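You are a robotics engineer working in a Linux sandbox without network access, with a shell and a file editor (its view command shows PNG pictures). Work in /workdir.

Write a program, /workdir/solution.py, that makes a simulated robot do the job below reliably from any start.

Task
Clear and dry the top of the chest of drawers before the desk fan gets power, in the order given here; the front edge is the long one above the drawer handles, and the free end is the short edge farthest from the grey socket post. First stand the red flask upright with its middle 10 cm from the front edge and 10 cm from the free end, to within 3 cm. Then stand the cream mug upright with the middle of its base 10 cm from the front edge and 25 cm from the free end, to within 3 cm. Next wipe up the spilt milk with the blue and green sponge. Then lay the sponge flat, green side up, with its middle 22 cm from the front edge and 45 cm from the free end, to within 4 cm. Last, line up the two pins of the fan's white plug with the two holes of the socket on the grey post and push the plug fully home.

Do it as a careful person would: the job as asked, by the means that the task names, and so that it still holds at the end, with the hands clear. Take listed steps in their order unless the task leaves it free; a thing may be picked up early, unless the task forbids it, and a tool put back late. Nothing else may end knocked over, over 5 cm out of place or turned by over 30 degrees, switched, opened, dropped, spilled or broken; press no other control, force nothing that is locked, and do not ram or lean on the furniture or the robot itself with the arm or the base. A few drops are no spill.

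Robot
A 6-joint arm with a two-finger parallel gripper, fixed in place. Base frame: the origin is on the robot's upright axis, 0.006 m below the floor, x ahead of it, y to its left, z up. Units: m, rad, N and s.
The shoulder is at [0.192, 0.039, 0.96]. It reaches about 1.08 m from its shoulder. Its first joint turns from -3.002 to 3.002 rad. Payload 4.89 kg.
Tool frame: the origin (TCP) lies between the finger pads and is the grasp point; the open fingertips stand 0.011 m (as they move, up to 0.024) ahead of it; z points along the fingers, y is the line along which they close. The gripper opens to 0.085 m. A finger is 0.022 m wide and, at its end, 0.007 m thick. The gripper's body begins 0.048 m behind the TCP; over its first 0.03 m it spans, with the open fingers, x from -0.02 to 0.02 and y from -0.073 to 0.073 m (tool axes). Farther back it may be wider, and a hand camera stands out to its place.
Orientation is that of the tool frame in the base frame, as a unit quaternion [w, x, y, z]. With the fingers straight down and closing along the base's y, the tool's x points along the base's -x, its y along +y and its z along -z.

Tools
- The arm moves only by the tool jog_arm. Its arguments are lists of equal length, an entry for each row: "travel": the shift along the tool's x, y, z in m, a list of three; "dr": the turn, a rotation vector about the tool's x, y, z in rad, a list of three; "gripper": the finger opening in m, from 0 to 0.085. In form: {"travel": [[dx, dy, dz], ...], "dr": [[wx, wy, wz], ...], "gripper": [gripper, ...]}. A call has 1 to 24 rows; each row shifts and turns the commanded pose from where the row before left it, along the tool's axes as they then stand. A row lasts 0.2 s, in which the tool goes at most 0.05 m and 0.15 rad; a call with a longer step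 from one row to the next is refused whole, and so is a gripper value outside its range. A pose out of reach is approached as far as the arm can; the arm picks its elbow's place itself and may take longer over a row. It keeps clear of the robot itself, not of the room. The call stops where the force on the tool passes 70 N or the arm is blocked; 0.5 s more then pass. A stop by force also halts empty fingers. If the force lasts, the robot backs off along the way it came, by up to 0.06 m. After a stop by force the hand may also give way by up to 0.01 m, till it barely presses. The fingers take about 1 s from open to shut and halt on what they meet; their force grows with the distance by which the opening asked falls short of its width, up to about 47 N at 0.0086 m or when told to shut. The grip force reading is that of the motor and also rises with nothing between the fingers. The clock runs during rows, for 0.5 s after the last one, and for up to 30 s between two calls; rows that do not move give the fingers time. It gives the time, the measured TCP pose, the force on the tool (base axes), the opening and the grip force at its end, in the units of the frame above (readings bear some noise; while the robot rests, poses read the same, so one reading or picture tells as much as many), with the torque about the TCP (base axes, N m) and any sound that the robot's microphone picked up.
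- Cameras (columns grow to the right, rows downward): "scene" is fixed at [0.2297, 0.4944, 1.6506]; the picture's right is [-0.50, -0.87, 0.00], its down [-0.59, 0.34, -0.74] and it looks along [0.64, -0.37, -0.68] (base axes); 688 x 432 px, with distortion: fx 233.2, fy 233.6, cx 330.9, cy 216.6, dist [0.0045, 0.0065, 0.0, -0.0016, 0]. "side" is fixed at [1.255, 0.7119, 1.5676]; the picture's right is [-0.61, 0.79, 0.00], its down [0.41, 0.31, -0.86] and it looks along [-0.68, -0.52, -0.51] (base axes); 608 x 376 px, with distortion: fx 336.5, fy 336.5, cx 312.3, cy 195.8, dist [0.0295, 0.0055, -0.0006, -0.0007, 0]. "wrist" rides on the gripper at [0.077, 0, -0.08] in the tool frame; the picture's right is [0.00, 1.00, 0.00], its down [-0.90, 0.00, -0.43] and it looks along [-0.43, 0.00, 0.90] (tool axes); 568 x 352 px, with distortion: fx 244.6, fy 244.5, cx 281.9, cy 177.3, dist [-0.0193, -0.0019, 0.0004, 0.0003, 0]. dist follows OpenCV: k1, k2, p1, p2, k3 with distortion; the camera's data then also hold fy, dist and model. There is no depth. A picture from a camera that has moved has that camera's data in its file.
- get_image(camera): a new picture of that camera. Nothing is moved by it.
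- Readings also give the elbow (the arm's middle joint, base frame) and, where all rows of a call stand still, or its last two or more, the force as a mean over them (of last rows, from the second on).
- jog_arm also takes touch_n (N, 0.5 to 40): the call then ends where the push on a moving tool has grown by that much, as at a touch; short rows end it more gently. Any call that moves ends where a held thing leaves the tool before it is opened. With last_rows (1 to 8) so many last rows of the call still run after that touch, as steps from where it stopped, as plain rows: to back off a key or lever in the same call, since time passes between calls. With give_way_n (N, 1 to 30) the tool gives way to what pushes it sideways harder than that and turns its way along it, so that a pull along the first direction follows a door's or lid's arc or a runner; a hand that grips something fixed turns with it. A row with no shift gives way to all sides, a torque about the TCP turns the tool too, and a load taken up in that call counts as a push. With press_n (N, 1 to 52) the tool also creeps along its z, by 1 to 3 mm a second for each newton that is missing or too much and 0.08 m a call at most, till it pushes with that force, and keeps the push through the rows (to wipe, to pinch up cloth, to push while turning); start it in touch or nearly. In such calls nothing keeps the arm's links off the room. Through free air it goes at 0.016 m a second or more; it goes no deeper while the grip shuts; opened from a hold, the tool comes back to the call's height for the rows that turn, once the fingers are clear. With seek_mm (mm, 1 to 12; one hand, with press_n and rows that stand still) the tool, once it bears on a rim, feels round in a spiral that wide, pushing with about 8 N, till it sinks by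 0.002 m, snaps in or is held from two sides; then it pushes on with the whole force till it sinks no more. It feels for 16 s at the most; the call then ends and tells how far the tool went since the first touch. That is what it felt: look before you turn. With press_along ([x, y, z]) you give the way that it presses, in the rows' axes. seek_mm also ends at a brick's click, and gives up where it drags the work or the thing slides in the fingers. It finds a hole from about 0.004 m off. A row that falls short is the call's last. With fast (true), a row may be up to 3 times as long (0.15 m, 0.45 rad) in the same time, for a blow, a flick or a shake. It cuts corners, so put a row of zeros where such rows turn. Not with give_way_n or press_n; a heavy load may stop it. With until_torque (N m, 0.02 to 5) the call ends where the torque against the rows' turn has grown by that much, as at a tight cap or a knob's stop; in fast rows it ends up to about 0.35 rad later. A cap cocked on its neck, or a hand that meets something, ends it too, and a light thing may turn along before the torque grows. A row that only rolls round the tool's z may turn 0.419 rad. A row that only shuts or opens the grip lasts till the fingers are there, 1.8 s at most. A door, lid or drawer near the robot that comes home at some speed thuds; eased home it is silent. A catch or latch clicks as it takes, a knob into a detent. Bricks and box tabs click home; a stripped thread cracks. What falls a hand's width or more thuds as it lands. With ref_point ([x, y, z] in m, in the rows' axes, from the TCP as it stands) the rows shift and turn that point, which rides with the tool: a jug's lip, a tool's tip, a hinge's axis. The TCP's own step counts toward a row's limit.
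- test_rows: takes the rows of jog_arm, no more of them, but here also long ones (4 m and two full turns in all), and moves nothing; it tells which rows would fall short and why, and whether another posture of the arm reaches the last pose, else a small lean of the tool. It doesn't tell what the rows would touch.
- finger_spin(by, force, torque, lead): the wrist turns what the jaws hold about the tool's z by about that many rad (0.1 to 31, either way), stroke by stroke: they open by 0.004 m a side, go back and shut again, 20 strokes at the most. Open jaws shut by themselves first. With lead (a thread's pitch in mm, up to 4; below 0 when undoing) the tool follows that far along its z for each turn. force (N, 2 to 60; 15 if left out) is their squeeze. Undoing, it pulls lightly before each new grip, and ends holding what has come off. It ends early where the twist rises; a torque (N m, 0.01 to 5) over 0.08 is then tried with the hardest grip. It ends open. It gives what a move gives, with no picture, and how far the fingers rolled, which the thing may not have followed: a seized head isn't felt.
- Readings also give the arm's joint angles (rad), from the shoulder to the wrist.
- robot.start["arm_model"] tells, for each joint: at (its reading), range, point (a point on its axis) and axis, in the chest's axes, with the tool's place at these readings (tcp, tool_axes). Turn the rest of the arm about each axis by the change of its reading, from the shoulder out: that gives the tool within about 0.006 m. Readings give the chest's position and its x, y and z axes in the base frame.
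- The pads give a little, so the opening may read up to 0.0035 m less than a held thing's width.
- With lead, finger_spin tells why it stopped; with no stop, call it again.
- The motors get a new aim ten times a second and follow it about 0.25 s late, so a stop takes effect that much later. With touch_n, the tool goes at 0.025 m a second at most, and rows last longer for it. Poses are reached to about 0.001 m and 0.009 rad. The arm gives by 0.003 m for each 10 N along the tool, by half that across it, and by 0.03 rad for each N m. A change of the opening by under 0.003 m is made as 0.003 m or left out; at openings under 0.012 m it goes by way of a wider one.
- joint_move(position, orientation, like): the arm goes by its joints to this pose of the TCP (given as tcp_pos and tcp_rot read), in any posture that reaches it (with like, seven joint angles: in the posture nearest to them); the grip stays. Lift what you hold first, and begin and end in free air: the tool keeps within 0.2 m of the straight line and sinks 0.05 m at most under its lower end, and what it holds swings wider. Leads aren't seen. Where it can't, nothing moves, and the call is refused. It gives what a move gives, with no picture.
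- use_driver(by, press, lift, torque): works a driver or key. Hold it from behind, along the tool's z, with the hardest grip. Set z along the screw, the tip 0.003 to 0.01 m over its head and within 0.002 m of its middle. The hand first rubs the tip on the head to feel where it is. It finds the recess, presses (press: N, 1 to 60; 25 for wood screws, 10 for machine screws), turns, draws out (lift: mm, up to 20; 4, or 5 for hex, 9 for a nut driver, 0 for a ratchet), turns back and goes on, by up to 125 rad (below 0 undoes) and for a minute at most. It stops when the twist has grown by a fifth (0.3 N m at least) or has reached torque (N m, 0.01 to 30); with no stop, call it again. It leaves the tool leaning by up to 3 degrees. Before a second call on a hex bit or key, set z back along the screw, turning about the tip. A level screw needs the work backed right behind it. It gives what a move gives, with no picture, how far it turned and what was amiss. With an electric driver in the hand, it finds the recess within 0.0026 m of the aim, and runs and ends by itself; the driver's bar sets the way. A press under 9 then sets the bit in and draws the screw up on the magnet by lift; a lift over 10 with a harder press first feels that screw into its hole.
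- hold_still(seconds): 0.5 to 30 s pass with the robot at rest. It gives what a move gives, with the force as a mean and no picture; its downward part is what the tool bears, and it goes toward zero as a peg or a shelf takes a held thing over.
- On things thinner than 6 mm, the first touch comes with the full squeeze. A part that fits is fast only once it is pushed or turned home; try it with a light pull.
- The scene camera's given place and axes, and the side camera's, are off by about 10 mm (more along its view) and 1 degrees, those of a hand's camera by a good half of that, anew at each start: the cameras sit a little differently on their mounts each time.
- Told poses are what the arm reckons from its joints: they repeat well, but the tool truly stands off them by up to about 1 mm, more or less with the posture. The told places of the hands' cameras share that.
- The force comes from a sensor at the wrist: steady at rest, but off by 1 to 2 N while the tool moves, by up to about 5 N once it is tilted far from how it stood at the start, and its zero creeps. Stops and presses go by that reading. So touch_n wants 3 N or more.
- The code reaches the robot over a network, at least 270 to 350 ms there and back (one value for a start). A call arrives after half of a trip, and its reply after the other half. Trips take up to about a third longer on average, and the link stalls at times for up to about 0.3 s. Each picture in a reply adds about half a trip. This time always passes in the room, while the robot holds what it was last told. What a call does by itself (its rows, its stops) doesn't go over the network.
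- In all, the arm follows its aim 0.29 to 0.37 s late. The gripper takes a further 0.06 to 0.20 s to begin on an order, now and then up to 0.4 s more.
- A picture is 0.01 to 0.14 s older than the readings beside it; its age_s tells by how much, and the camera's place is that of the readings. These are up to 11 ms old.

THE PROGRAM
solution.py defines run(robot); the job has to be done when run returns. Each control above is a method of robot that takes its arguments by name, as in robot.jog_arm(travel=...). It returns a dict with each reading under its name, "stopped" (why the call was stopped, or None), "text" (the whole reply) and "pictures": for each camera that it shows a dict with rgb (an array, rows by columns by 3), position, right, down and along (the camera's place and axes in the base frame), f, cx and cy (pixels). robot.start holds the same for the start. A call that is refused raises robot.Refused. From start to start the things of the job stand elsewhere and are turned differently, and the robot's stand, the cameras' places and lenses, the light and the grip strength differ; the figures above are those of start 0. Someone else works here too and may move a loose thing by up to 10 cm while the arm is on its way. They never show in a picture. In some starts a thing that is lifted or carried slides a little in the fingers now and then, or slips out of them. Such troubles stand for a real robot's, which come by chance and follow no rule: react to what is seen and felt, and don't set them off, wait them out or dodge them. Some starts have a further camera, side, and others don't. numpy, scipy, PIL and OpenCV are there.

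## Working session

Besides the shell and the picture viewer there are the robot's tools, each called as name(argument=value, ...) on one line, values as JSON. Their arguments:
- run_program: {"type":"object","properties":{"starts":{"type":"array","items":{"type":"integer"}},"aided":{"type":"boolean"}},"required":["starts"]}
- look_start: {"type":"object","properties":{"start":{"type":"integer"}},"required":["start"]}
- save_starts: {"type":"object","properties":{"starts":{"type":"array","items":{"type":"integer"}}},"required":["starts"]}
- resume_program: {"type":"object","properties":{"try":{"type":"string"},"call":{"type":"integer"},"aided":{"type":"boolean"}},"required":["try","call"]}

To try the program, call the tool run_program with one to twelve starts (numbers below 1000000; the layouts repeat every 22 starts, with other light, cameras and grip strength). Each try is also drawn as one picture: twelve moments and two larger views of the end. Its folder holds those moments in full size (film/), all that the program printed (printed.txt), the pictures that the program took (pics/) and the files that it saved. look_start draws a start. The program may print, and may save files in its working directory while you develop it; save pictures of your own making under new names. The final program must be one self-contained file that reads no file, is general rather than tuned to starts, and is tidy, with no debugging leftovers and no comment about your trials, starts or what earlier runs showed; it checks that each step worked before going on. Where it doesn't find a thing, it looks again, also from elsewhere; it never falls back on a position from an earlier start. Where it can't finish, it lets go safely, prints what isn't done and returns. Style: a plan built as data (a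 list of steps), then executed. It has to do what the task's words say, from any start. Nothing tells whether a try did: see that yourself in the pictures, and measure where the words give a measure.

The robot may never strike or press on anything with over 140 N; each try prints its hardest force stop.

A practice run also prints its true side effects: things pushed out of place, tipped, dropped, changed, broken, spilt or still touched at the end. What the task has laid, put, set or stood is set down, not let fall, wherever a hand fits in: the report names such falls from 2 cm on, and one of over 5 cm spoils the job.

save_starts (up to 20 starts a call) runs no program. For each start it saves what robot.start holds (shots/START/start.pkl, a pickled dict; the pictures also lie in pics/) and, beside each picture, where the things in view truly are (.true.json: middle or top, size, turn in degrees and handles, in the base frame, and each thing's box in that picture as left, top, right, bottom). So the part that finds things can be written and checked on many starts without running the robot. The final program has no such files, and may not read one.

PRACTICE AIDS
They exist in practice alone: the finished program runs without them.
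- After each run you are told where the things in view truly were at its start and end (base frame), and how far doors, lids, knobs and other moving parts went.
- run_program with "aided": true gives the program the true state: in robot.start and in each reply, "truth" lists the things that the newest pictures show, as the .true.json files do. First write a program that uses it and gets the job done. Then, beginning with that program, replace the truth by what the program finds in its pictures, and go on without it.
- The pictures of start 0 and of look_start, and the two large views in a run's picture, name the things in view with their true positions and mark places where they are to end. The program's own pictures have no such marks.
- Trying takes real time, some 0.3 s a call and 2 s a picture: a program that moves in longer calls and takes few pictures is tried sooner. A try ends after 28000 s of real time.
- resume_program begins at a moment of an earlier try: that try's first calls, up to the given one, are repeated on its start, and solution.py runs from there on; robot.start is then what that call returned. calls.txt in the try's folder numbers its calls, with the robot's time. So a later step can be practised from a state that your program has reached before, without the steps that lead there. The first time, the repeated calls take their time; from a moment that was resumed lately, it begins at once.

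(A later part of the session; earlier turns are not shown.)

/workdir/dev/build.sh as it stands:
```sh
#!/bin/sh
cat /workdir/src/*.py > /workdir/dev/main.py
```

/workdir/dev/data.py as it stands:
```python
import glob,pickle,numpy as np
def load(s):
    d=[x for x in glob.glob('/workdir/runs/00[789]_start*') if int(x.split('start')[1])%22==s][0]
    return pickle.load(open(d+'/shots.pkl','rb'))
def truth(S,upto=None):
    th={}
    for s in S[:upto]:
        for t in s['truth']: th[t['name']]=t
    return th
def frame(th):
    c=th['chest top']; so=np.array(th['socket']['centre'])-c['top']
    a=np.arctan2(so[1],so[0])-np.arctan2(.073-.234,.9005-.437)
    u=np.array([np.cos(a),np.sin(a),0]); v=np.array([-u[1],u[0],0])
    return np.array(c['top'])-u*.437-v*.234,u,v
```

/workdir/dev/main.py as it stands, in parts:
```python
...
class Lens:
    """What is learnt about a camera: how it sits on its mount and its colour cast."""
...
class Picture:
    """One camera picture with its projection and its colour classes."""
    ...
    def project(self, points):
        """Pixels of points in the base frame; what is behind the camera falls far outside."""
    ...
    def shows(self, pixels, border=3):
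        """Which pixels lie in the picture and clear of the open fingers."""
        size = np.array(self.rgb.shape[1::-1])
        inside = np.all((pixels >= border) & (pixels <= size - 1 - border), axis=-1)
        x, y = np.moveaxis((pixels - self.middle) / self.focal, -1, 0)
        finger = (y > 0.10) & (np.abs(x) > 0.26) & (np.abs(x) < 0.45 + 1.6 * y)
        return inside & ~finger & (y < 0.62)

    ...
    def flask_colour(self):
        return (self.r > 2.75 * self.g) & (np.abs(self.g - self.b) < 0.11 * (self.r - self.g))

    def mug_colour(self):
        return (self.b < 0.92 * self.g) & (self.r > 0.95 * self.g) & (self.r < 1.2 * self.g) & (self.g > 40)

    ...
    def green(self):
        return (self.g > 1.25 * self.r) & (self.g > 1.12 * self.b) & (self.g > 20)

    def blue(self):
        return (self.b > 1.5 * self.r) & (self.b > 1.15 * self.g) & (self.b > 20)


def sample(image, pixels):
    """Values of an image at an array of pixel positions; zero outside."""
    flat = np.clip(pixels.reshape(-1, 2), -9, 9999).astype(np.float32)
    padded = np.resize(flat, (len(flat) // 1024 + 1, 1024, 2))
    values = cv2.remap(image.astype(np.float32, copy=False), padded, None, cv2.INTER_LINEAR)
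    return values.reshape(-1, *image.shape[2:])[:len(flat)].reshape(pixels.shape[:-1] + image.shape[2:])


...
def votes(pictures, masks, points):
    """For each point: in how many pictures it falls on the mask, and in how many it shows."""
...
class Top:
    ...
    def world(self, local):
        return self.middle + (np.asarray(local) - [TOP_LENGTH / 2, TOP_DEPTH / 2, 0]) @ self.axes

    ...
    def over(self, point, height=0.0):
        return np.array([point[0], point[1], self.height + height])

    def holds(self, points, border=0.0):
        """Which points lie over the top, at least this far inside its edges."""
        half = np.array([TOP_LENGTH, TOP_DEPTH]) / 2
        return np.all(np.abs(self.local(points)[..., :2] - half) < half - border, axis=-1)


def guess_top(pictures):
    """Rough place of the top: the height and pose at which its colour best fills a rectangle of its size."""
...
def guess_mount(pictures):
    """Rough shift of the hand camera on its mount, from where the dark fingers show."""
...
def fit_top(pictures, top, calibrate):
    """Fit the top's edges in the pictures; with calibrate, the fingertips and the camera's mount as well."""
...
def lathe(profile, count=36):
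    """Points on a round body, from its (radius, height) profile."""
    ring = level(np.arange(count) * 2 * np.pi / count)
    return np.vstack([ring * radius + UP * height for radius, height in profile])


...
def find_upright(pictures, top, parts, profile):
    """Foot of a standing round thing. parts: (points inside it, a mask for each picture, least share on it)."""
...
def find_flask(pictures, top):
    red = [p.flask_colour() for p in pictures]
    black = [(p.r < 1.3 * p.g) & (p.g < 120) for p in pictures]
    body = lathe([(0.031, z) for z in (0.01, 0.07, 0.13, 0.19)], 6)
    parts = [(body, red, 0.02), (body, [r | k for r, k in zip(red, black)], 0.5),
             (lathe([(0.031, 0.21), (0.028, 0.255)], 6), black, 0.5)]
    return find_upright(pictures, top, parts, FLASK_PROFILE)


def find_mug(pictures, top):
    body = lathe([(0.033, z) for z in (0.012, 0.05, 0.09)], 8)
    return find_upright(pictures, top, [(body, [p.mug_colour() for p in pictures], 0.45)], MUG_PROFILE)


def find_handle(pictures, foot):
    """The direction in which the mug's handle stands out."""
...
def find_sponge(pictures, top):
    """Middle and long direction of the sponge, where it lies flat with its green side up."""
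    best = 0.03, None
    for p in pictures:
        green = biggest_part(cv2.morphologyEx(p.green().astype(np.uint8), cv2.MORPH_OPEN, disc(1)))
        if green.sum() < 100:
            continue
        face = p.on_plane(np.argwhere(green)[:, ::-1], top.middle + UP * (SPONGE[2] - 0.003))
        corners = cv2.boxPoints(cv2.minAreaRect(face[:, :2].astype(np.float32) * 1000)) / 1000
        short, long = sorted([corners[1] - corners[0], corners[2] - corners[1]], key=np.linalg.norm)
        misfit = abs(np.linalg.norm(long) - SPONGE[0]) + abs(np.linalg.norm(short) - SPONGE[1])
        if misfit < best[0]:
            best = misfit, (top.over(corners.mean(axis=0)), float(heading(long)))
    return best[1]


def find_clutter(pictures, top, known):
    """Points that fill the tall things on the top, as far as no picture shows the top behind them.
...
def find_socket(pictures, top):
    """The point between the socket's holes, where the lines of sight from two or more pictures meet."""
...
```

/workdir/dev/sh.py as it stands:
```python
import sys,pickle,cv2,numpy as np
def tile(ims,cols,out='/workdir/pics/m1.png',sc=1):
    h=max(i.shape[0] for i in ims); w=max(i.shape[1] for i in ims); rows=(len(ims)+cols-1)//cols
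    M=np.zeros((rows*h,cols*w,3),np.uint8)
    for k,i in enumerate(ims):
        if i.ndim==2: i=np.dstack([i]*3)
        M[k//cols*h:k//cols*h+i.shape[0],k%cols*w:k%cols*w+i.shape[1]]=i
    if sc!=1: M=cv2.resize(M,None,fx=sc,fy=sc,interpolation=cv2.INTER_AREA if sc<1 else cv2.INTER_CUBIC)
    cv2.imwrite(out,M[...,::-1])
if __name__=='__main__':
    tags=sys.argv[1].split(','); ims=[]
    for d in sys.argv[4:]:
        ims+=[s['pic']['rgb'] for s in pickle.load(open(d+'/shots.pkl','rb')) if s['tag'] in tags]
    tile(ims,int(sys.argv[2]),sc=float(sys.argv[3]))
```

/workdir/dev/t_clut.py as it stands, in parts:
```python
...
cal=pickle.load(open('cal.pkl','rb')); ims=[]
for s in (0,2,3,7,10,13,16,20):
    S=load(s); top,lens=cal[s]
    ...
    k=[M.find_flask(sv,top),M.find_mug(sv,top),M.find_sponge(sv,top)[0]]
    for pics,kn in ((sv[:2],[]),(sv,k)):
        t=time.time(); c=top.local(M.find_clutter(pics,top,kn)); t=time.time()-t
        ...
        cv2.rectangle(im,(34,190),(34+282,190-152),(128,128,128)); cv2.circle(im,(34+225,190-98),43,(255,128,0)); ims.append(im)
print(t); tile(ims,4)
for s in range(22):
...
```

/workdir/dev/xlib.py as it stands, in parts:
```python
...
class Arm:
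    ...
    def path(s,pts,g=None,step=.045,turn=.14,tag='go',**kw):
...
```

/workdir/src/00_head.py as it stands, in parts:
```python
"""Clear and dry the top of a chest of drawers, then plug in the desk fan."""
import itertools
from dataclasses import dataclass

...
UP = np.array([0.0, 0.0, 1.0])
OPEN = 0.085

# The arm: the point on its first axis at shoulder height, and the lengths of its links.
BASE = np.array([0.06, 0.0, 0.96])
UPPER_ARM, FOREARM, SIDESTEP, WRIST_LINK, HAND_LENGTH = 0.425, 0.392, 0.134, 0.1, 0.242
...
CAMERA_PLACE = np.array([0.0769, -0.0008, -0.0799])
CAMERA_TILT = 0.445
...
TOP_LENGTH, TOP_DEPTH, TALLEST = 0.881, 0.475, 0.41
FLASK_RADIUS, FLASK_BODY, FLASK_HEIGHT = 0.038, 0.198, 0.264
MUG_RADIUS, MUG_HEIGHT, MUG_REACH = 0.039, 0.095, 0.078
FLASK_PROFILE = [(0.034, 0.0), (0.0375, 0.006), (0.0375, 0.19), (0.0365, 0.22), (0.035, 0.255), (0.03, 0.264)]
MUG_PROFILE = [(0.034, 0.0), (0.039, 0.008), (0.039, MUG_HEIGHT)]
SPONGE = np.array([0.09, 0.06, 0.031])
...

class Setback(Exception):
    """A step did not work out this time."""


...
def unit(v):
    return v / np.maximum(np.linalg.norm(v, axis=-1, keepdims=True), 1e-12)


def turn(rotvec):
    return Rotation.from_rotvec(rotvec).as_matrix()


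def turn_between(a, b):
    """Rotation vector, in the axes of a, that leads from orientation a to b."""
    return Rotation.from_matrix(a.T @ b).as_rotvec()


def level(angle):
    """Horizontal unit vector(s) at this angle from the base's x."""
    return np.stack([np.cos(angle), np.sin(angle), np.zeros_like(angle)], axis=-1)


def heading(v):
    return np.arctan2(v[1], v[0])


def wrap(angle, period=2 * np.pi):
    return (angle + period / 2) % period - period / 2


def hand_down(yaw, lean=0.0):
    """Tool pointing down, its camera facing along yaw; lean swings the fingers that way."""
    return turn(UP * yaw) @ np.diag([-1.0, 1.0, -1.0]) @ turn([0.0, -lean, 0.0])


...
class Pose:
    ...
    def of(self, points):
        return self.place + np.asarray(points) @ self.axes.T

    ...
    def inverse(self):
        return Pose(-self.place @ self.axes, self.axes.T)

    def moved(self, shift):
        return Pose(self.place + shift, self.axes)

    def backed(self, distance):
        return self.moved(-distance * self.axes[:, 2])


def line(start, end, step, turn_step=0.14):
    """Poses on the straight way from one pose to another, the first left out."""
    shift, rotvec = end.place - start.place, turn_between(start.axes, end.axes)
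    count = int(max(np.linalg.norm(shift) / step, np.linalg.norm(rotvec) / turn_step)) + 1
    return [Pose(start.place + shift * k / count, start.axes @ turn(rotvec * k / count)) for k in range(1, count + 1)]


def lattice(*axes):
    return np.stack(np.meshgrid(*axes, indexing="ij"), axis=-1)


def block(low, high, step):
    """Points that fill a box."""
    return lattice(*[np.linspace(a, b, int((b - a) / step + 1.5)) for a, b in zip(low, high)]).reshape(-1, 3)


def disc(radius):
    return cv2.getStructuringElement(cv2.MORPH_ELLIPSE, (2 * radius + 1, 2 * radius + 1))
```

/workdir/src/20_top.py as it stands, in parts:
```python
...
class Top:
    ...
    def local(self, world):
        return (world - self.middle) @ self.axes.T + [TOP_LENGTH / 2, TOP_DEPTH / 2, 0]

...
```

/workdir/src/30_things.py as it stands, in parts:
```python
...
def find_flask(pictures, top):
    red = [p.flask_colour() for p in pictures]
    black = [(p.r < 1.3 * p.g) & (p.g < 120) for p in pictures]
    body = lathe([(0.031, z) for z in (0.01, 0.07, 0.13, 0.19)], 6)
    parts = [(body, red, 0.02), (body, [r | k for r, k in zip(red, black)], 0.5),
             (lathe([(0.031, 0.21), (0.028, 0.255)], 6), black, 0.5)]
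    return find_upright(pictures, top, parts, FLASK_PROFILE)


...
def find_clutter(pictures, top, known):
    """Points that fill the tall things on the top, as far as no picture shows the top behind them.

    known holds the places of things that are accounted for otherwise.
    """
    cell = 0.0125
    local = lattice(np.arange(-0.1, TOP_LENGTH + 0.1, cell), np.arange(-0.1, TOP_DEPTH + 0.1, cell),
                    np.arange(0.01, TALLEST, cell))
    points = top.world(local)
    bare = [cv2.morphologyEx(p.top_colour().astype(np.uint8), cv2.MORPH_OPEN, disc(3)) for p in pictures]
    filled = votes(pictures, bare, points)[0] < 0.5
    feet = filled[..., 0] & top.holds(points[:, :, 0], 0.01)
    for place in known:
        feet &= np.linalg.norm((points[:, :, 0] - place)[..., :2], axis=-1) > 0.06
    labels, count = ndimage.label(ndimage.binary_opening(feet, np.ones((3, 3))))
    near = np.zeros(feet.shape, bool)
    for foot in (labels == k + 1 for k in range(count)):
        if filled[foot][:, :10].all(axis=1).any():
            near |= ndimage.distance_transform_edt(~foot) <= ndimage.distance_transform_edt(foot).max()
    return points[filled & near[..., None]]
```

View /workdir/pics/m1.png

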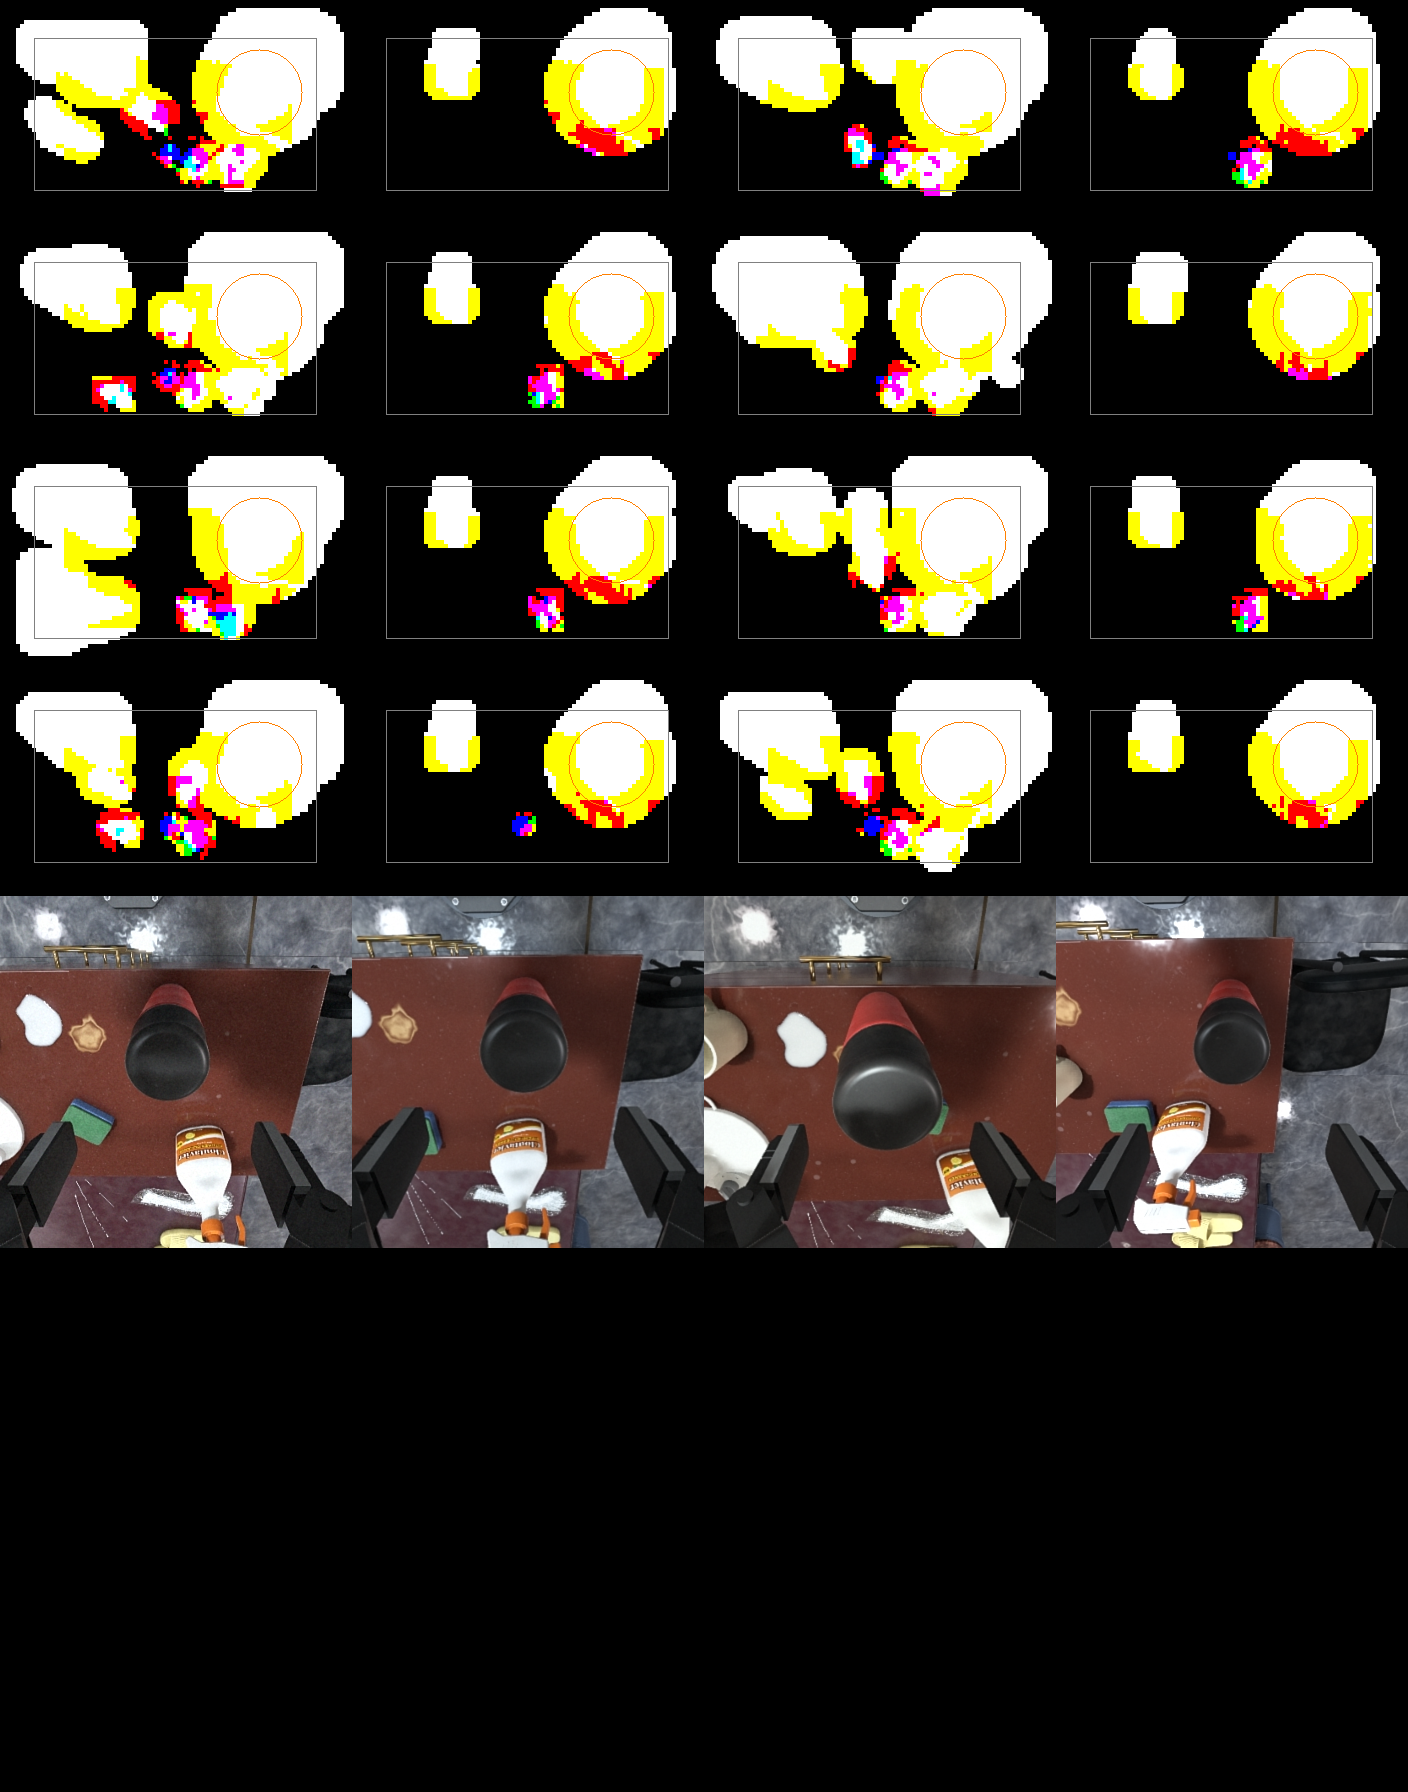

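```bash
cd /workdir && python3 - <<'E'
p='src/30_things.py'; s=open(p).read()
s=s.replace('''    near = np.zeros(feet.shape, bool)
    for foot in (labels == k + 1 for k in range(count)):
        if filled[foot][:, :10].all(axis=1).any():
            near |= ndimage.distance_transform_edt(~foot) <= ndimage.distance_transform_edt(foot).max()
''','''    tall = ndimage.binary_erosion(filled[..., :14].all(axis=2), np.ones((3, 3)))
    near = np.zeros(feet.shape, bool)
    for foot in (labels == k + 1 for k in range(count)):
        if np.any(foot & tall):
            inside = ndimage.distance_transform_edt(foot) * cell
            middle = local[:, :, 0][inside > 0.9 * inside.max()].mean(axis=0)
            overhang = np.linalg.norm(local[:, :, 0] - middle, axis=2) < 1.6 * inside.max()
            near |= ndimage.binary_dilation(foot) | overhang
''')
s=s.replace("red = [p.flask_colour() for p in pictures]","red = [(p.r > 2 * p.g) & (p.g - p.b < 0.11 * (p.r - p.g)) for p in pictures]")
open(p,'w').write(s)
E
dev/build.sh; cd dev; sed -i 's/for s in (0,2,3,7,10,13,16,20)/for s in [x for x in range(22) if x!=19]/; s/((sv\[:2\],\[\]),(sv,k))/((sv,k),)/; s/tile(ims,4)/tile(ims,7,sc=.6)/' t_clut.py; python3 t_clut.py
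```

```text
0.09719586372375488
0 1 0 1 | 1 2 1 0 | 2 1 1 0 1 0 1 | 3 1 0 1 | 4 1 1 1 | 5 1 1 1 | 6 1 2 0 | 7 1 1 1 | 8 2 1 1 | 9 1 1 1 | 10 1 1 1 | 11 1 0 0 | 12 1 1 1 | 13 1 1 1 | 14 1 0 1 | 15 1 1 1 | 16 2 2 5 2 2 1 | 17 1 1 1 | 18 1 0 1 | 19 - - - | 20 1 0 1 | 21 1 1 1 1 1 1 | 
```

View /workdir/pics/m1.png

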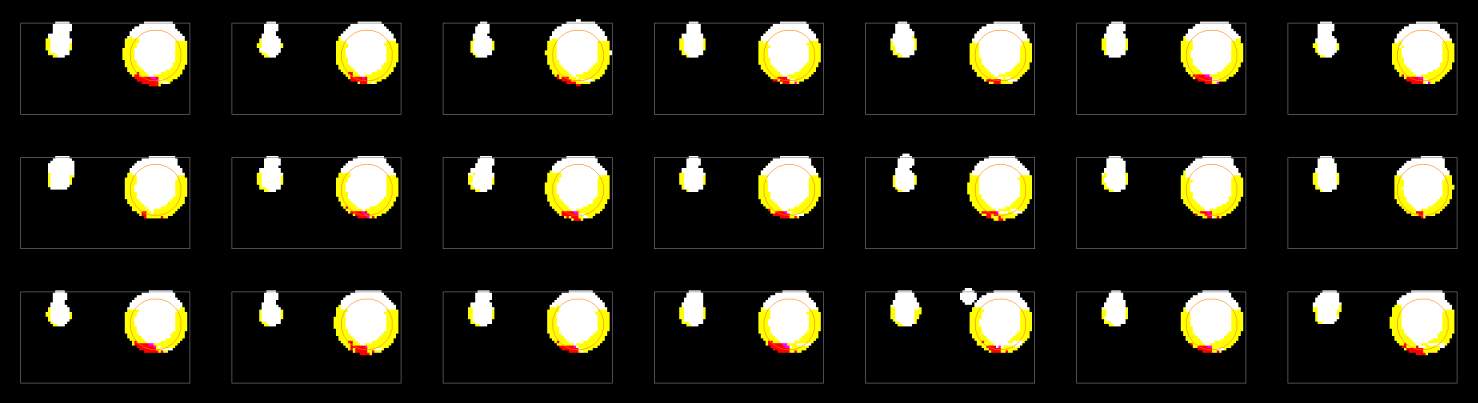

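```bash
cd /workdir && python3 - <<'E'
p='src/30_things.py'; s=open(p).read()
s=s.replace('''    return find_upright(pictures, top, parts, FLASK_PROFILE)
''','''    foot = find_upright(pictures, top, parts, FLASK_PROFILE)
    return None if foot is None else Pose(foot, np.eye(3))
''')
s=s.replace('''    return find_upright(pictures, top, [(body, [p.mug_colour() for p in pictures], 0.45)], MUG_PROFILE)
''','''    foot = find_upright(pictures, top, [(body, [p.mug_colour() for p in pictures], 0.45)], MUG_PROFILE)
    return None if foot is None else Pose(foot, turn(UP * find_handle(pictures, foot)))
''')
s=s.replace("best = misfit, (top.over(corners.mean(axis=0)), float(heading(long)))","best = misfit, Pose(top.over(corners.mean(axis=0)), turn(UP * float(heading(long))))")
s+='''def find_milk(pictures, top, whiteness, width, avoiding):
    """Points of the top that look milky in every picture that shows them, in patches at least this wide."""
    cell = 0.002
    points = top.world(lattice(np.arange(0, TOP_LENGTH, cell), np.arange(0, TOP_DEPTH, cell), [0]))[:, :, 0]
    least, seen = np.ones(points.shape[:2]), 0
    for p in pictures:
        pixels = p.project(points)
        covered = cv2.dilate((p.green() | p.blue() | (p.r < 1.25 * p.g) & (p.g < 90)).astype(np.uint8), disc(3))
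        shown = p.shows(pixels) & (sample(covered, pixels) == 0)
        least, seen = np.where(shown, np.minimum(least, sample(p.b / p.r, pixels)), least), seen + shown
    find_milk.debug = least, seen
    milky = (least > whiteness) & (seen >= 2) & top.holds(points, 0.004)
    labels, count = ndimage.label(cv2.morphologyEx(milky.astype(np.uint8), cv2.MORPH_OPEN, disc(round(width / cell / 2))))
    patches = [points[labels == k + 1] for k in range(count)]
    return np.vstack([np.zeros((0, 3))] + [p for p in patches if np.median(avoiding(p)) > 0.025])


@dataclass(eq=False)
class Thing:
    """A loose thing: how it is found, its shape about its foot, and how it is held."""
    name: str
    find: callable
    shape: np.ndarray
    grip_height: float
    width: float
    squeeze: float
    weight: float
    grip_yaws: tuple


FLASK_THING = Thing("flask", find_flask, lathe([(FLASK_RADIUS, z) for z in np.linspace(0, FLASK_HEIGHT, 14)], 16),
                    0.228, 0.074, 0.0, 8.0, tuple(range(0, 360, 20)))
MUG_THING = Thing("mug", find_mug, np.vstack([lathe([(MUG_RADIUS, z) for z in np.linspace(0, MUG_HEIGHT, 7)], 16),
                                              block([MUG_RADIUS, 0, 0.02], [MUG_REACH, 0, 0.08], 0.012)]),
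                  0.068, 0.077, 0.0, 3.0, (0, 180, 20, -20, 160, 200, 40, -40, 140, 220))
SPONGE_THING = Thing("sponge", find_sponge, block(SPONGE * [-0.5, -0.5, 0], SPONGE * [0.5, 0.5, 1], 0.015),
                     0.028, 0.045, 0.045, 0.0, (0, 180))


'''
open(p,'w').write(s)
E
cat > src/50_arm.py <<'E'
# ---------------------------------------------------------------- the arm

def wrist_of(place, pointing):
    """The wrist's middle, the way across the arm's plane and the way along the short link that bears the wrist."""
    wrist = place - HAND_LENGTH * pointing
    out = wrist - BASE
    across = level(heading(out) + np.arccos(min(1.0, SIDESTEP / np.hypot(out[0], out[1]))))
    return wrist, across, unit(np.cross(pointing, across))


def roll_of(pose):
    """The angle of the last joint."""
    link = wrist_of(pose.place, pose.axes[:, 2])[2]
    return np.arctan2(link @ pose.axes[:, 1], -link @ pose.axes[:, 0])


def swing(start, end):
    """Poses on a straight way along which the last joint turns evenly, and so never through its stop."""
    first, last = roll_of(start), roll_of(end)
    count = max(len(line(start, end, 0.03)), int(abs(last - first) / 0.12) + 1)
    poses = []
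    for share in np.arange(1, count + 1) / count:
        place = start.place + share * (end.place - start.place)
        pointing = unit(start.axes[:, 2] + share * (end.axes[:, 2] - start.axes[:, 2]))
        x = -turn(pointing * (first + share * (last - first))) @ wrist_of(place, pointing)[2]
        poses.append(Pose(place, np.column_stack([x, np.cross(pointing, x), pointing])))
    return poses


def arm_balls(pose):
    """Balls (x, y, z, radius) that cover wrist and arm, or None where the pose is not in easy reach."""
    wrist, across, link = wrist_of(pose.place, pose.axes[:, 2])
    knuckle = wrist - WRIST_LINK * link
    span = knuckle - SIDESTEP * across - BASE
    length = np.linalg.norm(span)
    if (length > 0.79 or span @ np.cross(across, UP) < 0.12 or length < 0.22
            or abs(roll_of(pose)) > 3.0 or abs(pose.axes[:, 2] @ across) > 0.93):
        return None
    bend = np.arccos((UPPER_ARM ** 2 + length ** 2 - FOREARM ** 2) / (2 * UPPER_ARM * length))
    elbow = BASE + turn(-across * bend) @ span * UPPER_ARM / length
    middles = np.vstack([np.linspace(wrist, knuckle, 3), np.linspace(knuckle, BASE + span - 0.02 * across, 4),
                         np.linspace(BASE + span, elbow, 8), np.linspace(elbow, BASE, 6) + SIDESTEP * across])
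    return np.column_stack([middles, np.full(len(middles), 0.06)])


def hand_balls(opening):
    """Balls (x, y, z, radius) that cover the hand, in the tool frame."""
    tip, half = np.interp(opening, [0, 0.036, 0.06, OPEN], [0.024, 0.022, 0.019, 0.011]), opening / 2
    finger = [(x, half + 0.004, tip - back, 0.005) for x in (-0.007, 0, 0.007) for back in (0.004, 0.012, 0.02)]
    finger += [(0, half + 0.008, tip - 0.028, 0.011), (0, half + 0.016, tip - 0.046, 0.019),
               (0, half / 2 + 0.036, -0.052, 0.02), (0, half / 4 + 0.045, -0.078, 0.02),
               (0, 0.016, -0.068, 0.023), (0.083, 0.011, -0.097, 0.021)]
    body = [(0, 0, z, 0.043) for z in (-0.105, -0.135, -0.165, -0.195)]
    body += [(-0.04, 0, -0.102, 0.024), (-0.04, 0, -0.128, 0.024), (0.055, 0, -0.11, 0.022)]
    return np.vstack([finger, np.multiply(finger, [1, -1, 1, 1]), body])


class Arm:
    """Moves the tool, clear of the chest and of the things that are known to stand on it."""

    def __init__(self, robot):
        self.robot, self.reading = robot, robot.start
        self.opening = OPEN
        self.top = None
        self.obstacles = {}
        self.load = NOTHING

    @property
    def pose(self):
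        w, x, y, z = self.reading["tcp_rot"]
        return Pose(np.array(self.reading["tcp_pos"]), Rotation.from_quat([x, y, z, w]).as_matrix())

    @property
    def force(self):
        return np.array(self.reading["wrist_force"])

    @property
    def width(self):
        return self.reading["grip_width"]

    def distance(self, points, ignoring=()):
        """How far points are from the nearest obstacle."""
        gaps = [tree.query(points, distance_upper_bound=0.15)[0]
                for name, tree in self.obstacles.items() if name not in ignoring]
        return np.min(gaps + [np.full(len(points), 0.15)], axis=0)

    def room(self, pose, opening=None, ignoring=()):
        """The least gap around arm, hand and load at this pose; negative where it can't be taken."""
        arm, hand = arm_balls(pose), hand_balls(self.width if opening is None else opening)
        if arm is None:
            return -1.0
        middles = np.vstack([arm[:, :3], pose.of(hand[:, :3]), pose.of(self.load)])
        radii = np.r_[arm[:, 3], hand[:, 3], np.full(len(self.load), 0.006)]
        gaps = self.distance(middles, ignoring) - radii
        if self.top:
            above = self.top.holds(middles, -0.05) & (radii > 0.01)
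            gaps = np.r_[gaps, (middles[:, 2] - self.top.height - radii)[above]]
        return gaps.min()

    def jog(self, poses, start, **feel):
        rows = [(a.axes.T @ (b.place - a.place), turn_between(a.axes, b.axes)) for a, b in zip([start] + poses, poses)]
        self.reading = self.robot.jog_arm(travel=[row[0].tolist() for row in rows], dr=[row[1].tolist() for row in rows],
                                          gripper=[self.opening] * len(rows), **feel)
        stopped = self.reading["stopped"]
        if stopped and not ("touch_n" in feel and "as was asked" in stopped):
            raise Setback(stopped)
        return bool(stopped)

    def follow(self, corners, step=0.045, **feel):
        """Go through these poses. Tells whether a touch that was asked for ended the move."""
        start = self.pose
        poses = [pose for a, b in zip([start] + corners, corners) for pose in line(a, b, step)] + corners[-1:]
        for first in range(0, len(poses), 24):
            part = poses[first:first + 24]
            if self.jog(part, start, **feel):
                return True
            start = part[-1]
            if np.linalg.norm(self.pose.place - start.place) > 0.03:
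                raise Setback("the arm fell short of its aim")
        return False

    def route(self, start, goal, detours):
        """The first way, by one of these lists of poses, that keeps clear; None if there is none."""
        wanted = min(0.02, self.room(start) - 0.004, self.room(goal) - 0.004)
        for corners in detours:
            if all(self.room(corner) > wanted for corner in corners):
                poses = [pose for a, b in zip([start] + corners, corners + [goal]) for pose in swing(a, b)]
                if all(self.room(pose) > wanted for pose in poses):
                    return poses
        return None

    def travel(self, goal):
        """Go to a pose: straight, or else higher up and nearer to the robot."""
        start = self.pose

        def detours():
            yield []
            for rise, pull in sorted(itertools.product(np.arange(0, 0.45, 0.05), (0, 0.07, 0.14, 0.25)), key=sum):
                height = max(start.place[2], goal.place[2]) + rise
                ends = [end.moved(UP * (height - end.place[2])) for end in (start, goal)]
                pulled = [end.moved(-pull * self.top.back) for end in ends]
                yield [ends[0], *pulled, ends[1]] if pull else ends
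                yield pulled

        poses = self.route(start, goal, detours())
        if poses is None:
            raise Setback("there is no free way for the arm")
        self.follow(poses)

    def grip(self, opening):
        self.opening = opening
        self.jog([self.pose], self.pose)


E
cat > src/60_job.py <<'E'
# ---------------------------------------------------------------- the job

def viewing_pose(eye, target, yaw):
    """Pose of the tool with its camera at the eye, facing along yaw, and the target a little above the fingers."""
    sight = target - eye
    axes = hand_down(yaw, np.arctan2(sight @ level(yaw), -sight[2]) - CAMERA_TILT + 0.09)
    return Pose(eye - axes @ CAMERA_PLACE, axes)


def apart(a, b):
    """The level distance between two points."""
    return np.linalg.norm((a - b)[:2])


class Job:
    def __init__(self, robot):
        self.robot, self.arm = robot, Arm(robot)
        self.lens = self.top = self.socket = None
        self.poses = {}
        self.held = self.hold = None
        self.milk = NOTHING

    # ------------------------------------------------------------ looking

    def photograph(self):
        data = self.robot.get_image(camera="wrist")["pictures"]["wrist"]
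        self.lens = self.lens or Lens(data["rgb"])
        return Picture(data, self.lens)

    def look(self, views):
        """Pictures from (eye, target) pairs in the top's axes; an eye is shifted as far as it takes to be free."""
        nudges = block([-0.12, -0.12, -0.09], [0.12, 0.12, 0.12], 0.03)
        pictures = []
        for eye, target in self.top.world(views):
            for nudge in sorted(nudges, key=np.linalg.norm):
                pose = viewing_pose(eye + nudge, target, heading(target - eye))
                if self.arm.room(pose) > 0.015:
                    self.arm.travel(pose)
                    pictures.append(self.photograph())
                    break
        return pictures

    def note(self, thing, pose):
        self.poses[thing] = pose
        if pose:
            self.arm.obstacles[thing.name] = cKDTree(pose.of(thing.shape))

    def find_top(self):
        """Find the chest's top, and learn from it how the hand camera sits."""
        arm, pictures, top = self.arm, [], None
        for yaw in (0.1, 0.8, -0.6, 1.5, -1.3):
            eye = BASE + level(yaw) * 0.345 + UP * 0.59
            raised = arm.pose.moved(UP * max(0.0, eye[2] - 0.15 - arm.pose.place[2]))
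            arm.follow([raised] + swing(raised, viewing_pose(eye, eye + level(yaw) * 0.36 - UP, yaw)))
            pictures.append(self.photograph())
            top = guess_top(pictures)
            if top and (top := fit_top(pictures, top, calibrate=False)):
                break
        else:
            raise Setback("the chest of drawers is not to be seen")
        self.top = arm.top = top
        unknown = block([-0.15, -0.1, 0], [TOP_LENGTH + 0.15, TOP_DEPTH + 0.1, TALLEST - 0.02], 0.015)
        arm.obstacles = {"clutter": cKDTree(top.world(unknown))}
        pictures += self.look(SURVEY)
        guess_mount(pictures)
        if not (top := fit_top(pictures, top, calibrate=True)):
            raise Setback("the edges of the top are not clear")
        self.top = arm.top = top
        self.take_stock(pictures)

    def take_stock(self, pictures):
        for thing in (FLASK_THING, MUG_THING, SPONGE_THING):
            self.note(thing, thing.find(pictures, self.top))
        known = [pose.place for pose in self.poses.values() if pose]
        self.arm.obstacles["clutter"] = cKDTree(find_clutter(pictures, self.top, known))
        self.overview = pictures

    def find_post(self):
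        """Find the socket, which tells the free end from the other."""
        for side, back in itertools.product((1, -1), (0.07, 0.24, 0.4)):
            self.top.post_side = side
            target = [TOP_LENGTH, back, 0.12]
            self.socket = find_socket(self.look([(np.add(target, eye), target) for eye in SOCKET_EYES]), self.top)
            if self.socket is not None:
                self.arm.obstacles["post"] = cKDTree(self.socket + POST @ self.top.axes)
                return
        raise Setback("the socket is not to be seen")

    def locate(self, thing):
        """Where the thing was last seen; if it has been lost from sight, the whole top is looked over."""
        if not self.poses[thing]:
            self.take_stock(self.look(SURVEY))
        if not self.poses[thing]:
            raise Setback(f"the {thing.name} is not to be seen standing on the top")
        return self.poses[thing]

    # ------------------------------------------------------------ taking, carrying and setting down

    def choose_grasp(self, thing, spot):
        """A pose in which the hand can take the thing from above, and can also hold it at the spot."""
        arm, pose = self.arm, self.locate(thing)
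        best = np.inf, None
        for yaw, lean in itertools.product(np.radians(thing.grip_yaws), (0, 0.2, -0.2, 0.4, -0.4, 0.6, -0.6)):
            grasp = pose @ Pose(UP * thing.grip_height, hand_down(yaw, lean))
            cost = 2 * abs(lean) + 0.15 * abs(roll_of(grasp) - roll_of(arm.pose)) + 0.1 * abs(roll_of(grasp))
            if cost < best[0]:
                room = min(arm.room(grasp.backed(d), OPEN, [thing.name]) for d in (0, STANDOFF / 2, STANDOFF))
                cost += 60 * max(0.03 - room, 0)
                if room > 0 and cost < best[0]:
                    best = cost, grasp
        if not best[1]:
            self.poses[thing] = None
            raise Setback(f"there is no room to take the {thing.name}")
        return best[1]

    def take(self, thing, spot):
        """Look at the thing from just above till it is where it was expected, then grip and lift it."""
        arm = self.arm
        for _ in range(5):
            above = self.choose_grasp(thing, spot).backed(STANDOFF)
            if np.linalg.norm(arm.pose.place - above.place) < 0.008 and np.linalg.norm(turn_between(arm.pose.axes, above.axes)) < 0.1:
                break
            arm.travel(above)
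            self.note(thing, thing.find([self.photograph()], self.top))
        else:
            raise Setback(f"the {thing.name} does not stay where it is seen")
        arm.follow([above])
        self.unladen = arm.force[2]
        if arm.follow([above.backed(-STANDOFF)], touch_n=5):
            self.poses[thing] = None
            raise Setback(f"the fingers met the {thing.name} on their way down")
        arm.grip(thing.squeeze)
        self.held, self.hold = thing, self.poses[thing].inverse() @ arm.pose
        arm.load = self.hold.inverse().of(thing.shape)
        del arm.obstacles[thing.name]
        if abs(arm.width - thing.width) > 0.007:
            raise Setback(f"the fingers did not close on the {thing.name}")
        arm.follow([arm.pose.moved(UP * LIFT)], 0.007)
        self.check_hold()

    def check_hold(self):
        """Make sure that the hand still bears the thing: by its weight, or by sight if it is too light for that."""
        if self.held.weight:
            borne = self.unladen - self.arm.force[2] > 0.4 * self.held.weight
        else:
            picture = self.photograph()
            face = block([-0.04, -0.016, SPONGE[2] - 0.003], [0.04, 0.016, SPONGE[2] - 0.003], 0.004)
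            hits, seen = votes([picture], [picture.green()], (self.arm.pose @ self.hold.inverse()).of(face))
            borne = hits.sum() > 0.85 * seen.sum()
        if not borne:
            raise Setback(f"the {self.held.name} has slipped in the fingers")

    def carry(self, spot, yaws):
        """Carry the held thing, just above the top, till it hangs over the spot, turned to one of these yaws."""
        arm, start = self.arm, self.arm.pose
        goals = [Pose(self.top.over(spot, LIFT), turn(UP * yaw)) @ self.hold for yaw in yaws]
        goals.sort(key=lambda goal: abs(roll_of(goal) - roll_of(start)) + 100 * max(0.03 - arm.room(goal), 0))
        shifts = sorted(block([-0.24, -0.24, 0], [0.24, 0.24, 0], 0.04), key=np.linalg.norm)
        for goal in filter(lambda goal: arm.room(goal) > 0, goals):
            straight = swing(start, goal)
            turns = straight[len(straight) // 2].axes, start.axes, goal.axes
            detours = [[Pose((start.place + goal.place) / 2 + shift, axes)] for shift in shifts for axes in turns]
            if poses := arm.route(start, goal, [[]] + detours):
                break
        else:
            raise Setback(f"there is no free way for the {self.held.name}")
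        if self.held.weight:
            for first in range(0, len(poses), 2):
                arm.follow(poses[first:first + 2], touch_n=3)
                self.check_hold()
        else:
            arm.follow(poses)
            self.check_hold()
        arm.follow([goal], 0.01)

    def let_go(self):
        """Lower what is held till the top bears it, open the fingers and draw the hand back."""
        arm, thing = self.arm, self.held
        if thing:
            self.held, arm.load = None, NOTHING
            if not thing.weight or self.unladen - arm.force[2] > 0.4 * thing.weight:
                gap = (arm.pose @ self.hold.inverse()).place[2] - self.top.height
                with contextlib.suppress(Setback):
                    arm.follow([arm.pose.moved(-UP * (gap + 0.004))], 0.003, touch_n=3 + thing.weight / 3)
        arm.grip(OPEN)
        if thing:
            pose = arm.pose @ self.hold.inverse()
            self.note(thing, Pose(self.top.over(pose.place), pose.axes))
        arm.follow([arm.pose.backed(STANDOFF)], 0.02)
        if thing:
            self.note(thing, thing.find([self.photograph()], self.top))

    def put(self, thing, from_free_end, from_front_edge):
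        """Bring a thing to its spot and see that it stands there."""
        spot = self.top.world([from_free_end, from_front_edge, 0])
        if self.held is not thing:
            if apart(self.locate(thing).place, spot) < CLOSE_ENOUGH:
                return
            self.take(thing, spot)
        yaw = heading((self.arm.pose @ self.hold.inverse()).axes[:, 0])
        self.carry(spot, yaw + np.radians(np.arange(0, 360, 30)))
        self.let_go()
        if apart(self.locate(thing).place, spot) > CLOSE_ENOUGH:
            raise Setback(f"the {thing.name} stands off its spot")

    # ------------------------------------------------------------ wiping

    def find_spill(self):
        """Look closely at the milk. A plug, being white too, is told from it by standing above the top."""
        rough = find_milk(self.overview, self.top, 0.75, 0.03, self.arm.distance)
        if not len(rough):
            self.take_stock(self.look(SURVEY))
            raise Setback("no milk is to be seen")
        target = self.top.local(np.median(rough, axis=0))
        pictures = self.look([(target + eye, target) for eye in MILK_EYES])
        milk = find_milk(pictures, self.top, 0.7, 0.012, self.arm.distance)
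        self.milk = milk[cKDTree(rough).query(milk)[0] < 0.06]

    def wipe(self):
        """Rub the sponge over the spill in overlapping strokes away from the edge, till no milk shows."""
        arm, top = self.arm, self.top
        if not len(self.milk):
            self.find_spill()
        self.take(SPONGE_THING, None)
        for _ in range(4):
            low, high = top.local(self.milk).min(axis=0), top.local(self.milk).max(axis=0)
            front, back = max(low[1] - 0.01, 0.022), high[1] + 0.015
            lanes = np.linspace(low[0] + 0.02, high[0] - 0.02, 2 + int((high[0] - low[0]) / 0.09))
            corners = [top.world([lane, v, 0]) for lane in lanes for v in (front, back, front)]
            self.carry(corners[0], heading(top.along) + np.array([0, np.pi]))
            hover = arm.pose
            arm.follow([hover.moved(-UP * (LIFT + 0.003))], 0.003, touch_n=4)
            arm.follow([arm.pose.moved(corner - corners[0]) for corner in corners[1:]], 0.012,
                       press_n=6, press_along=(-UP @ hover.axes).tolist())
            arm.follow([arm.pose.moved(UP * 0.03)], 0.01)
            pictures = []
            for u in np.arange(low[0] - 0.04, high[0] + 0.06, 0.035):
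                aim = top.world([u, (front + back) / 2, 0]) - top.over(hover.of([0.06, 0, 0]))
                arm.follow([hover.moved(aim + UP * 0.01)])
                pictures.append(self.photograph())
            left = find_milk(pictures, top, 0.6, 0.008, arm.distance)


E
cat > src/90_plan.py <<'E'
# ---------------------------------------------------------------- the plan

@dataclass
class Step:
    aim: str
    action: callable
    arguments: tuple = ()
    tries: int = 6


PLAN = [
    Step("find the top of the chest", Job.find_top, tries=3),
    Step("find the socket post", Job.find_post, tries=2),
    Step("stand the flask at its spot", Job.put, (FLASK_THING, 0.10, 0.10)),
    Step("stand the mug at its spot", Job.put, (MUG_THING, 0.25, 0.10)),
    Step("wipe up the milk", Job.wipe),
    Step("lay the sponge at its spot", Job.put, (SPONGE_THING, 0.45, 0.22)),
]


def attempt(job, step):
    """Try a step till it has worked, letting go safely after each setback."""
    for _ in range(step.tries):
        try:
            step.action(job, *step.arguments)
            return True
        except (Setback, job.robot.Refused) as trouble:
            print(f"Setback in trying to {step.aim}: {trouble}")
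            with contextlib.suppress(Setback, job.robot.Refused):
                job.let_go()
    return False


def run(robot):
    job = Job(robot)
    for number, step in enumerate(PLAN):
        if not attempt(job, step):
            print("Not done:", "; ".join(left.aim for left in PLAN[number:]))
            return
    print("All done.")
E
python3 - <<'E'
p='/workdir/src/00_head.py'; s=open(p).read()
s=s.replace("import itertools\n","import contextlib\nimport itertools\n")
s=s.replace('''

class Setback''','''
STANDOFF = 0.07         # the hand takes its last look this far before a grasp
LIFT = 0.02             # things are carried this high
CLOSE_ENOUGH = 0.015    # a thing this near to its spot is in place

# Views of the hand camera in the top's axes: (eye, target) over the whole top, and eyes as seen from a target.
SURVEY = [([0.44, 0.14, 0.58], [0.44, 0.27, 0]), ([0.08, 0.04, 0.5], [0.22, 0.09, 0]),
          ([0.22, 0.06, 0.5], [0.07, 0.09, 0]), ([0.44, -0.06, 0.52], [0.44, 0.24, 0]),
          ([0.8, 0.02, 0.5], [0.65, 0.12, 0]), ([0.66, 0.04, 0.5], [0.86, 0.08, 0])]
SOCKET_EYES = [[-0.18, 0.0, 0.17], [-0.15, -0.12, 0.14]]
MILK_EYES = [[-0.05, -0.05, 0.3], [0.05, -0.12, 0.28]]


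class Setback''',1)
s=s.replace("OPEN = 0.085\n","NOTHING = np.zeros((0, 3))\nOPEN = 0.085\n",1)
open(p,'w').write(s)
E
cat > dev/harness.py <<'E'
import sys, pickle, inspect, numpy as np, time, traceback
import main as M
np.set_printoptions(precision=4,suppress=True,linewidth=200)
SKIP=('time','tcp_pos','tcp_rot','wrist_force','moment','grip_width','finger_force','joint angles','elbow','chest position','chest axes',"joints allow a turn about the tool's z of")
def where():
    f=sys._getframe(); n=[]
    while f:
        if f.f_code.co_filename.endswith('main.py') and f.f_code.co_name not in('run','attempt','jog','follow','photograph','<listcomp>'): n.append(f.f_code.co_name)
        f=f.f_back
    return '/'.join(n[::-1])
class Proxy:
    def __init__(s,r):
        s.r=r; s.start=r.start; s.Refused=r.Refused; s.L=open('log.txt','w'); s.shots=[]; s.n=0; s.last=r.start; s.job=None; s.calls=[]
    def log(s,*a): print(*a,file=s.L,flush=True)
    def get_image(s,**k):
        r=s.r.get_image(**k); s.n+=1
        s.shots.append(dict(n=s.n,tag=where(),pic=r['pictures'][k['camera']],width=s.last['grip_width'],truth=r.get('truth')))
        r['pictures'][k['camera']]['idx']=len(s.shots)-1
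        s.log(s.n,where(),'PIC',len(s.shots)-1); return r
    def __getattr__(s,name):
        def call(**k):
            r=s.last=getattr(s.r,name)(**k); s.n+=1; p=np.array(r['tcp_pos'])
            if s.job and s.job.top: p=s.job.top.local(p)
            ex=[l for l in r['text'].split('\n') if l.split(':')[0] not in SKIP and not l.startswith('mean force')]
            s.log(s.n,where(),'t%.0f'%r['time'],p,'F',np.round(r['wrist_force'],1),'M',np.round(r['moment'],2),'g',r['grip_width'],round(r['finger_force']),'q6 %.2f'%r['joint angles'][6],{a:b for a,b in k.items() if a not in('travel','dr','gripper','press_along')} or '',ex or '')
            return r
        return call
def run(robot,hook=None):
    P=Proxy(robot); M.LOG=P.log; init=M.Job.__init__; pinit=M.Picture.__init__
    def ini(j,r): init(j,r); P.job=j
    def pini(p,d,l): pinit(p,d,l); p.idx=d.get('idx')
    M.Job.__init__=ini; M.Picture.__init__=pini
    def show(r):
        t=P.job.top
        if isinstance(r,M.Pose): return 'at %s xyaw %.0f nose %.1f roll %.1f zup %.2f'%(t.local(r.place),np.degrees(M.wrap(M.heading(r.axes[:,0])-M.heading(t.along))),np.degrees(np.arcsin(r.axes[2,1])),np.degrees(np.arcsin(r.axes[2,0])),r.axes[2,2])
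        if isinstance(r,np.ndarray) and r.shape==(3,): return t.local(r)
        if isinstance(r,np.ndarray) and r.ndim==2 and r.shape[1]==3: return (len(r),t.local(r).min(0),t.local(r).max(0)) if len(r) else 0
        return r
    def wrapf(f):
        def g(*a,**k):
            r=f(*a,**k); P.log('   >',f.__name__,show(r)); P.calls.append((f.__name__,[p.idx for p in a[0]] if isinstance(a[0],list) else a[0].idx,r,[x for x in a[1:] if not callable(x)])); return r
        g.__name__=f.__name__; return g
    for n in ('find_milk','find_socket','find_plug','find_cord','fit_held_plug'):
        if hasattr(M,n): setattr(M,n,wrapf(getattr(M,n)))
    for v in list(vars(M).values()):
        if isinstance(v,M.Thing) and v.find: v.find=wrapf(v.find)
    M.print=lambda *a:(P.log('!!',*a),print(*a))
    t=time.process_time()
    try: (hook or M.run)(P)
    except Exception: P.log('!!',traceback.format_exc()); print(traceback.format_exc()[-600:])
    P.log('cpu %.0f'%(time.process_time()-t))
    j=P.job; pickle.dump(dict(shots=P.shots,top=j.top,lens=j.lens,socket=j.socket,calls=P.calls,obst={k:v.data for k,v in j.arm.obstacles.items()}),open('rec.pkl','wb'))
E
cat >> src/40_plug.py <<'E'
# The socket's plate and its post, about the point between the holes, in the top's axes.
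POST = np.vstack([block([0, -0.042, -0.042], [0.022, 0.042, 0.042], 0.005),
                  block([0.022, -0.05, -0.2], [0.122, 0.05, 0.07], 0.006),
                  block([0.016, -0.056, 0.068], [0.128, 0.056, 0.084], 0.006)])


E
cp solution.py dev/collect_old.py
cat > solution.py <<'E'
import sys; sys.path.insert(0,'/workdir/dev')
import harness
def run(robot): harness.run(robot)
E
cp solution.py dev/wrapper.py; dev/build.sh; cd dev; python3 -c "import harness"; df -h /workdir | tail -1; du -sh /workdir/runs
```

```text
/dev/vda        252G  2.3G   79G   3% /
792M	/workdir/runs
```

run_program(starts=[2], aided=true)

```text
start 2: the program ran to its end; ended at 308 s after 128 calls; force stops 0; side effects: sponge was laid on the spill, not wiped over it; picture: runs/010_start2/film.png
truly, at the start (base frame, m): vacuum flask middle [0.583, 0.057, 1.052], turned 69.0 degrees; chest top top [0.706, 0.016, 0.925], turned -84.0 degrees; mug middle [0.55, -0.166, 0.973], turned -174.0 degrees; sponge middle [0.89, 0.032, 0.941]; desk fan plug middle [0.595, -0.349, 0.947], turned -179.0 degrees; socket middle [0.595, -0.462, 1.055], turned -174.0 degrees; desk fan cord middle [0.636, -0.297, 0.969]; flask cup middle [0.583, 0.057, 1.157], turned 69.0 degrees
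truly, at the end (base frame, m): vacuum flask middle [0.532, 0.34, 1.052], turned 99.0 degrees; chest top top [0.706, 0.016, 0.925], turned -84.0 degrees; mug middle [0.532, 0.18, 0.973], turned -143.0 degrees; sponge middle [0.89, 0.032, 0.941]; desk fan plug middle [0.595, -0.349, 0.947], turned -179.0 degrees; socket middle [0.595, -0.462, 1.055], turned -174.0 degrees; desk fan vanes middle [0.845, -0.221, 1.19], turned to -0.0 degrees (shut 0.0, open 180.0); desk fan cord middle [0.636, -0.297, 0.969]; desk fan middle [0.807, -0.239, 1.125], turned 116.0 degrees
truly, parts that move: desk fan vanes turns from 0 (shut) to 180 (open) degrees: -0 at the start, -0 to -0 on the way, -0 at the end; spray bottle trigger turns from 0 (shut) to 20 (open) degrees: -0 at the start, -0 to -0 on the way, -0 at the end; desk fan speed dial turns from 0 (shut) to 120 (open) degrees: 0 at the start, 0 to 0 on the way, 0 at the end; top chest drawer slides from 0 (shut) to 381 (open) mm: -0 at the start, -0 to -0 on the way, -0 at the end; second chest drawer slides from 0 (shut) to 381 (open) mm: 0 at the start, 0 to 0 on the way, 0 at the end
Setback in trying to wipe up the milk: there is no room to take the sponge
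Setback in trying to wipe up the milk: there is no room to take the sponge
Setback in trying to wipe up the milk: there is no room to take the sponge
Setback in trying to wipe up the milk: there is no room to take the sponge
Setback in trying to wipe up the milk: there is no room to take the sponge
Setback in trying to wipe up the milk: there is no room to take the sponge
Not done: wipe up the milk; lay the sponge at its spot
```

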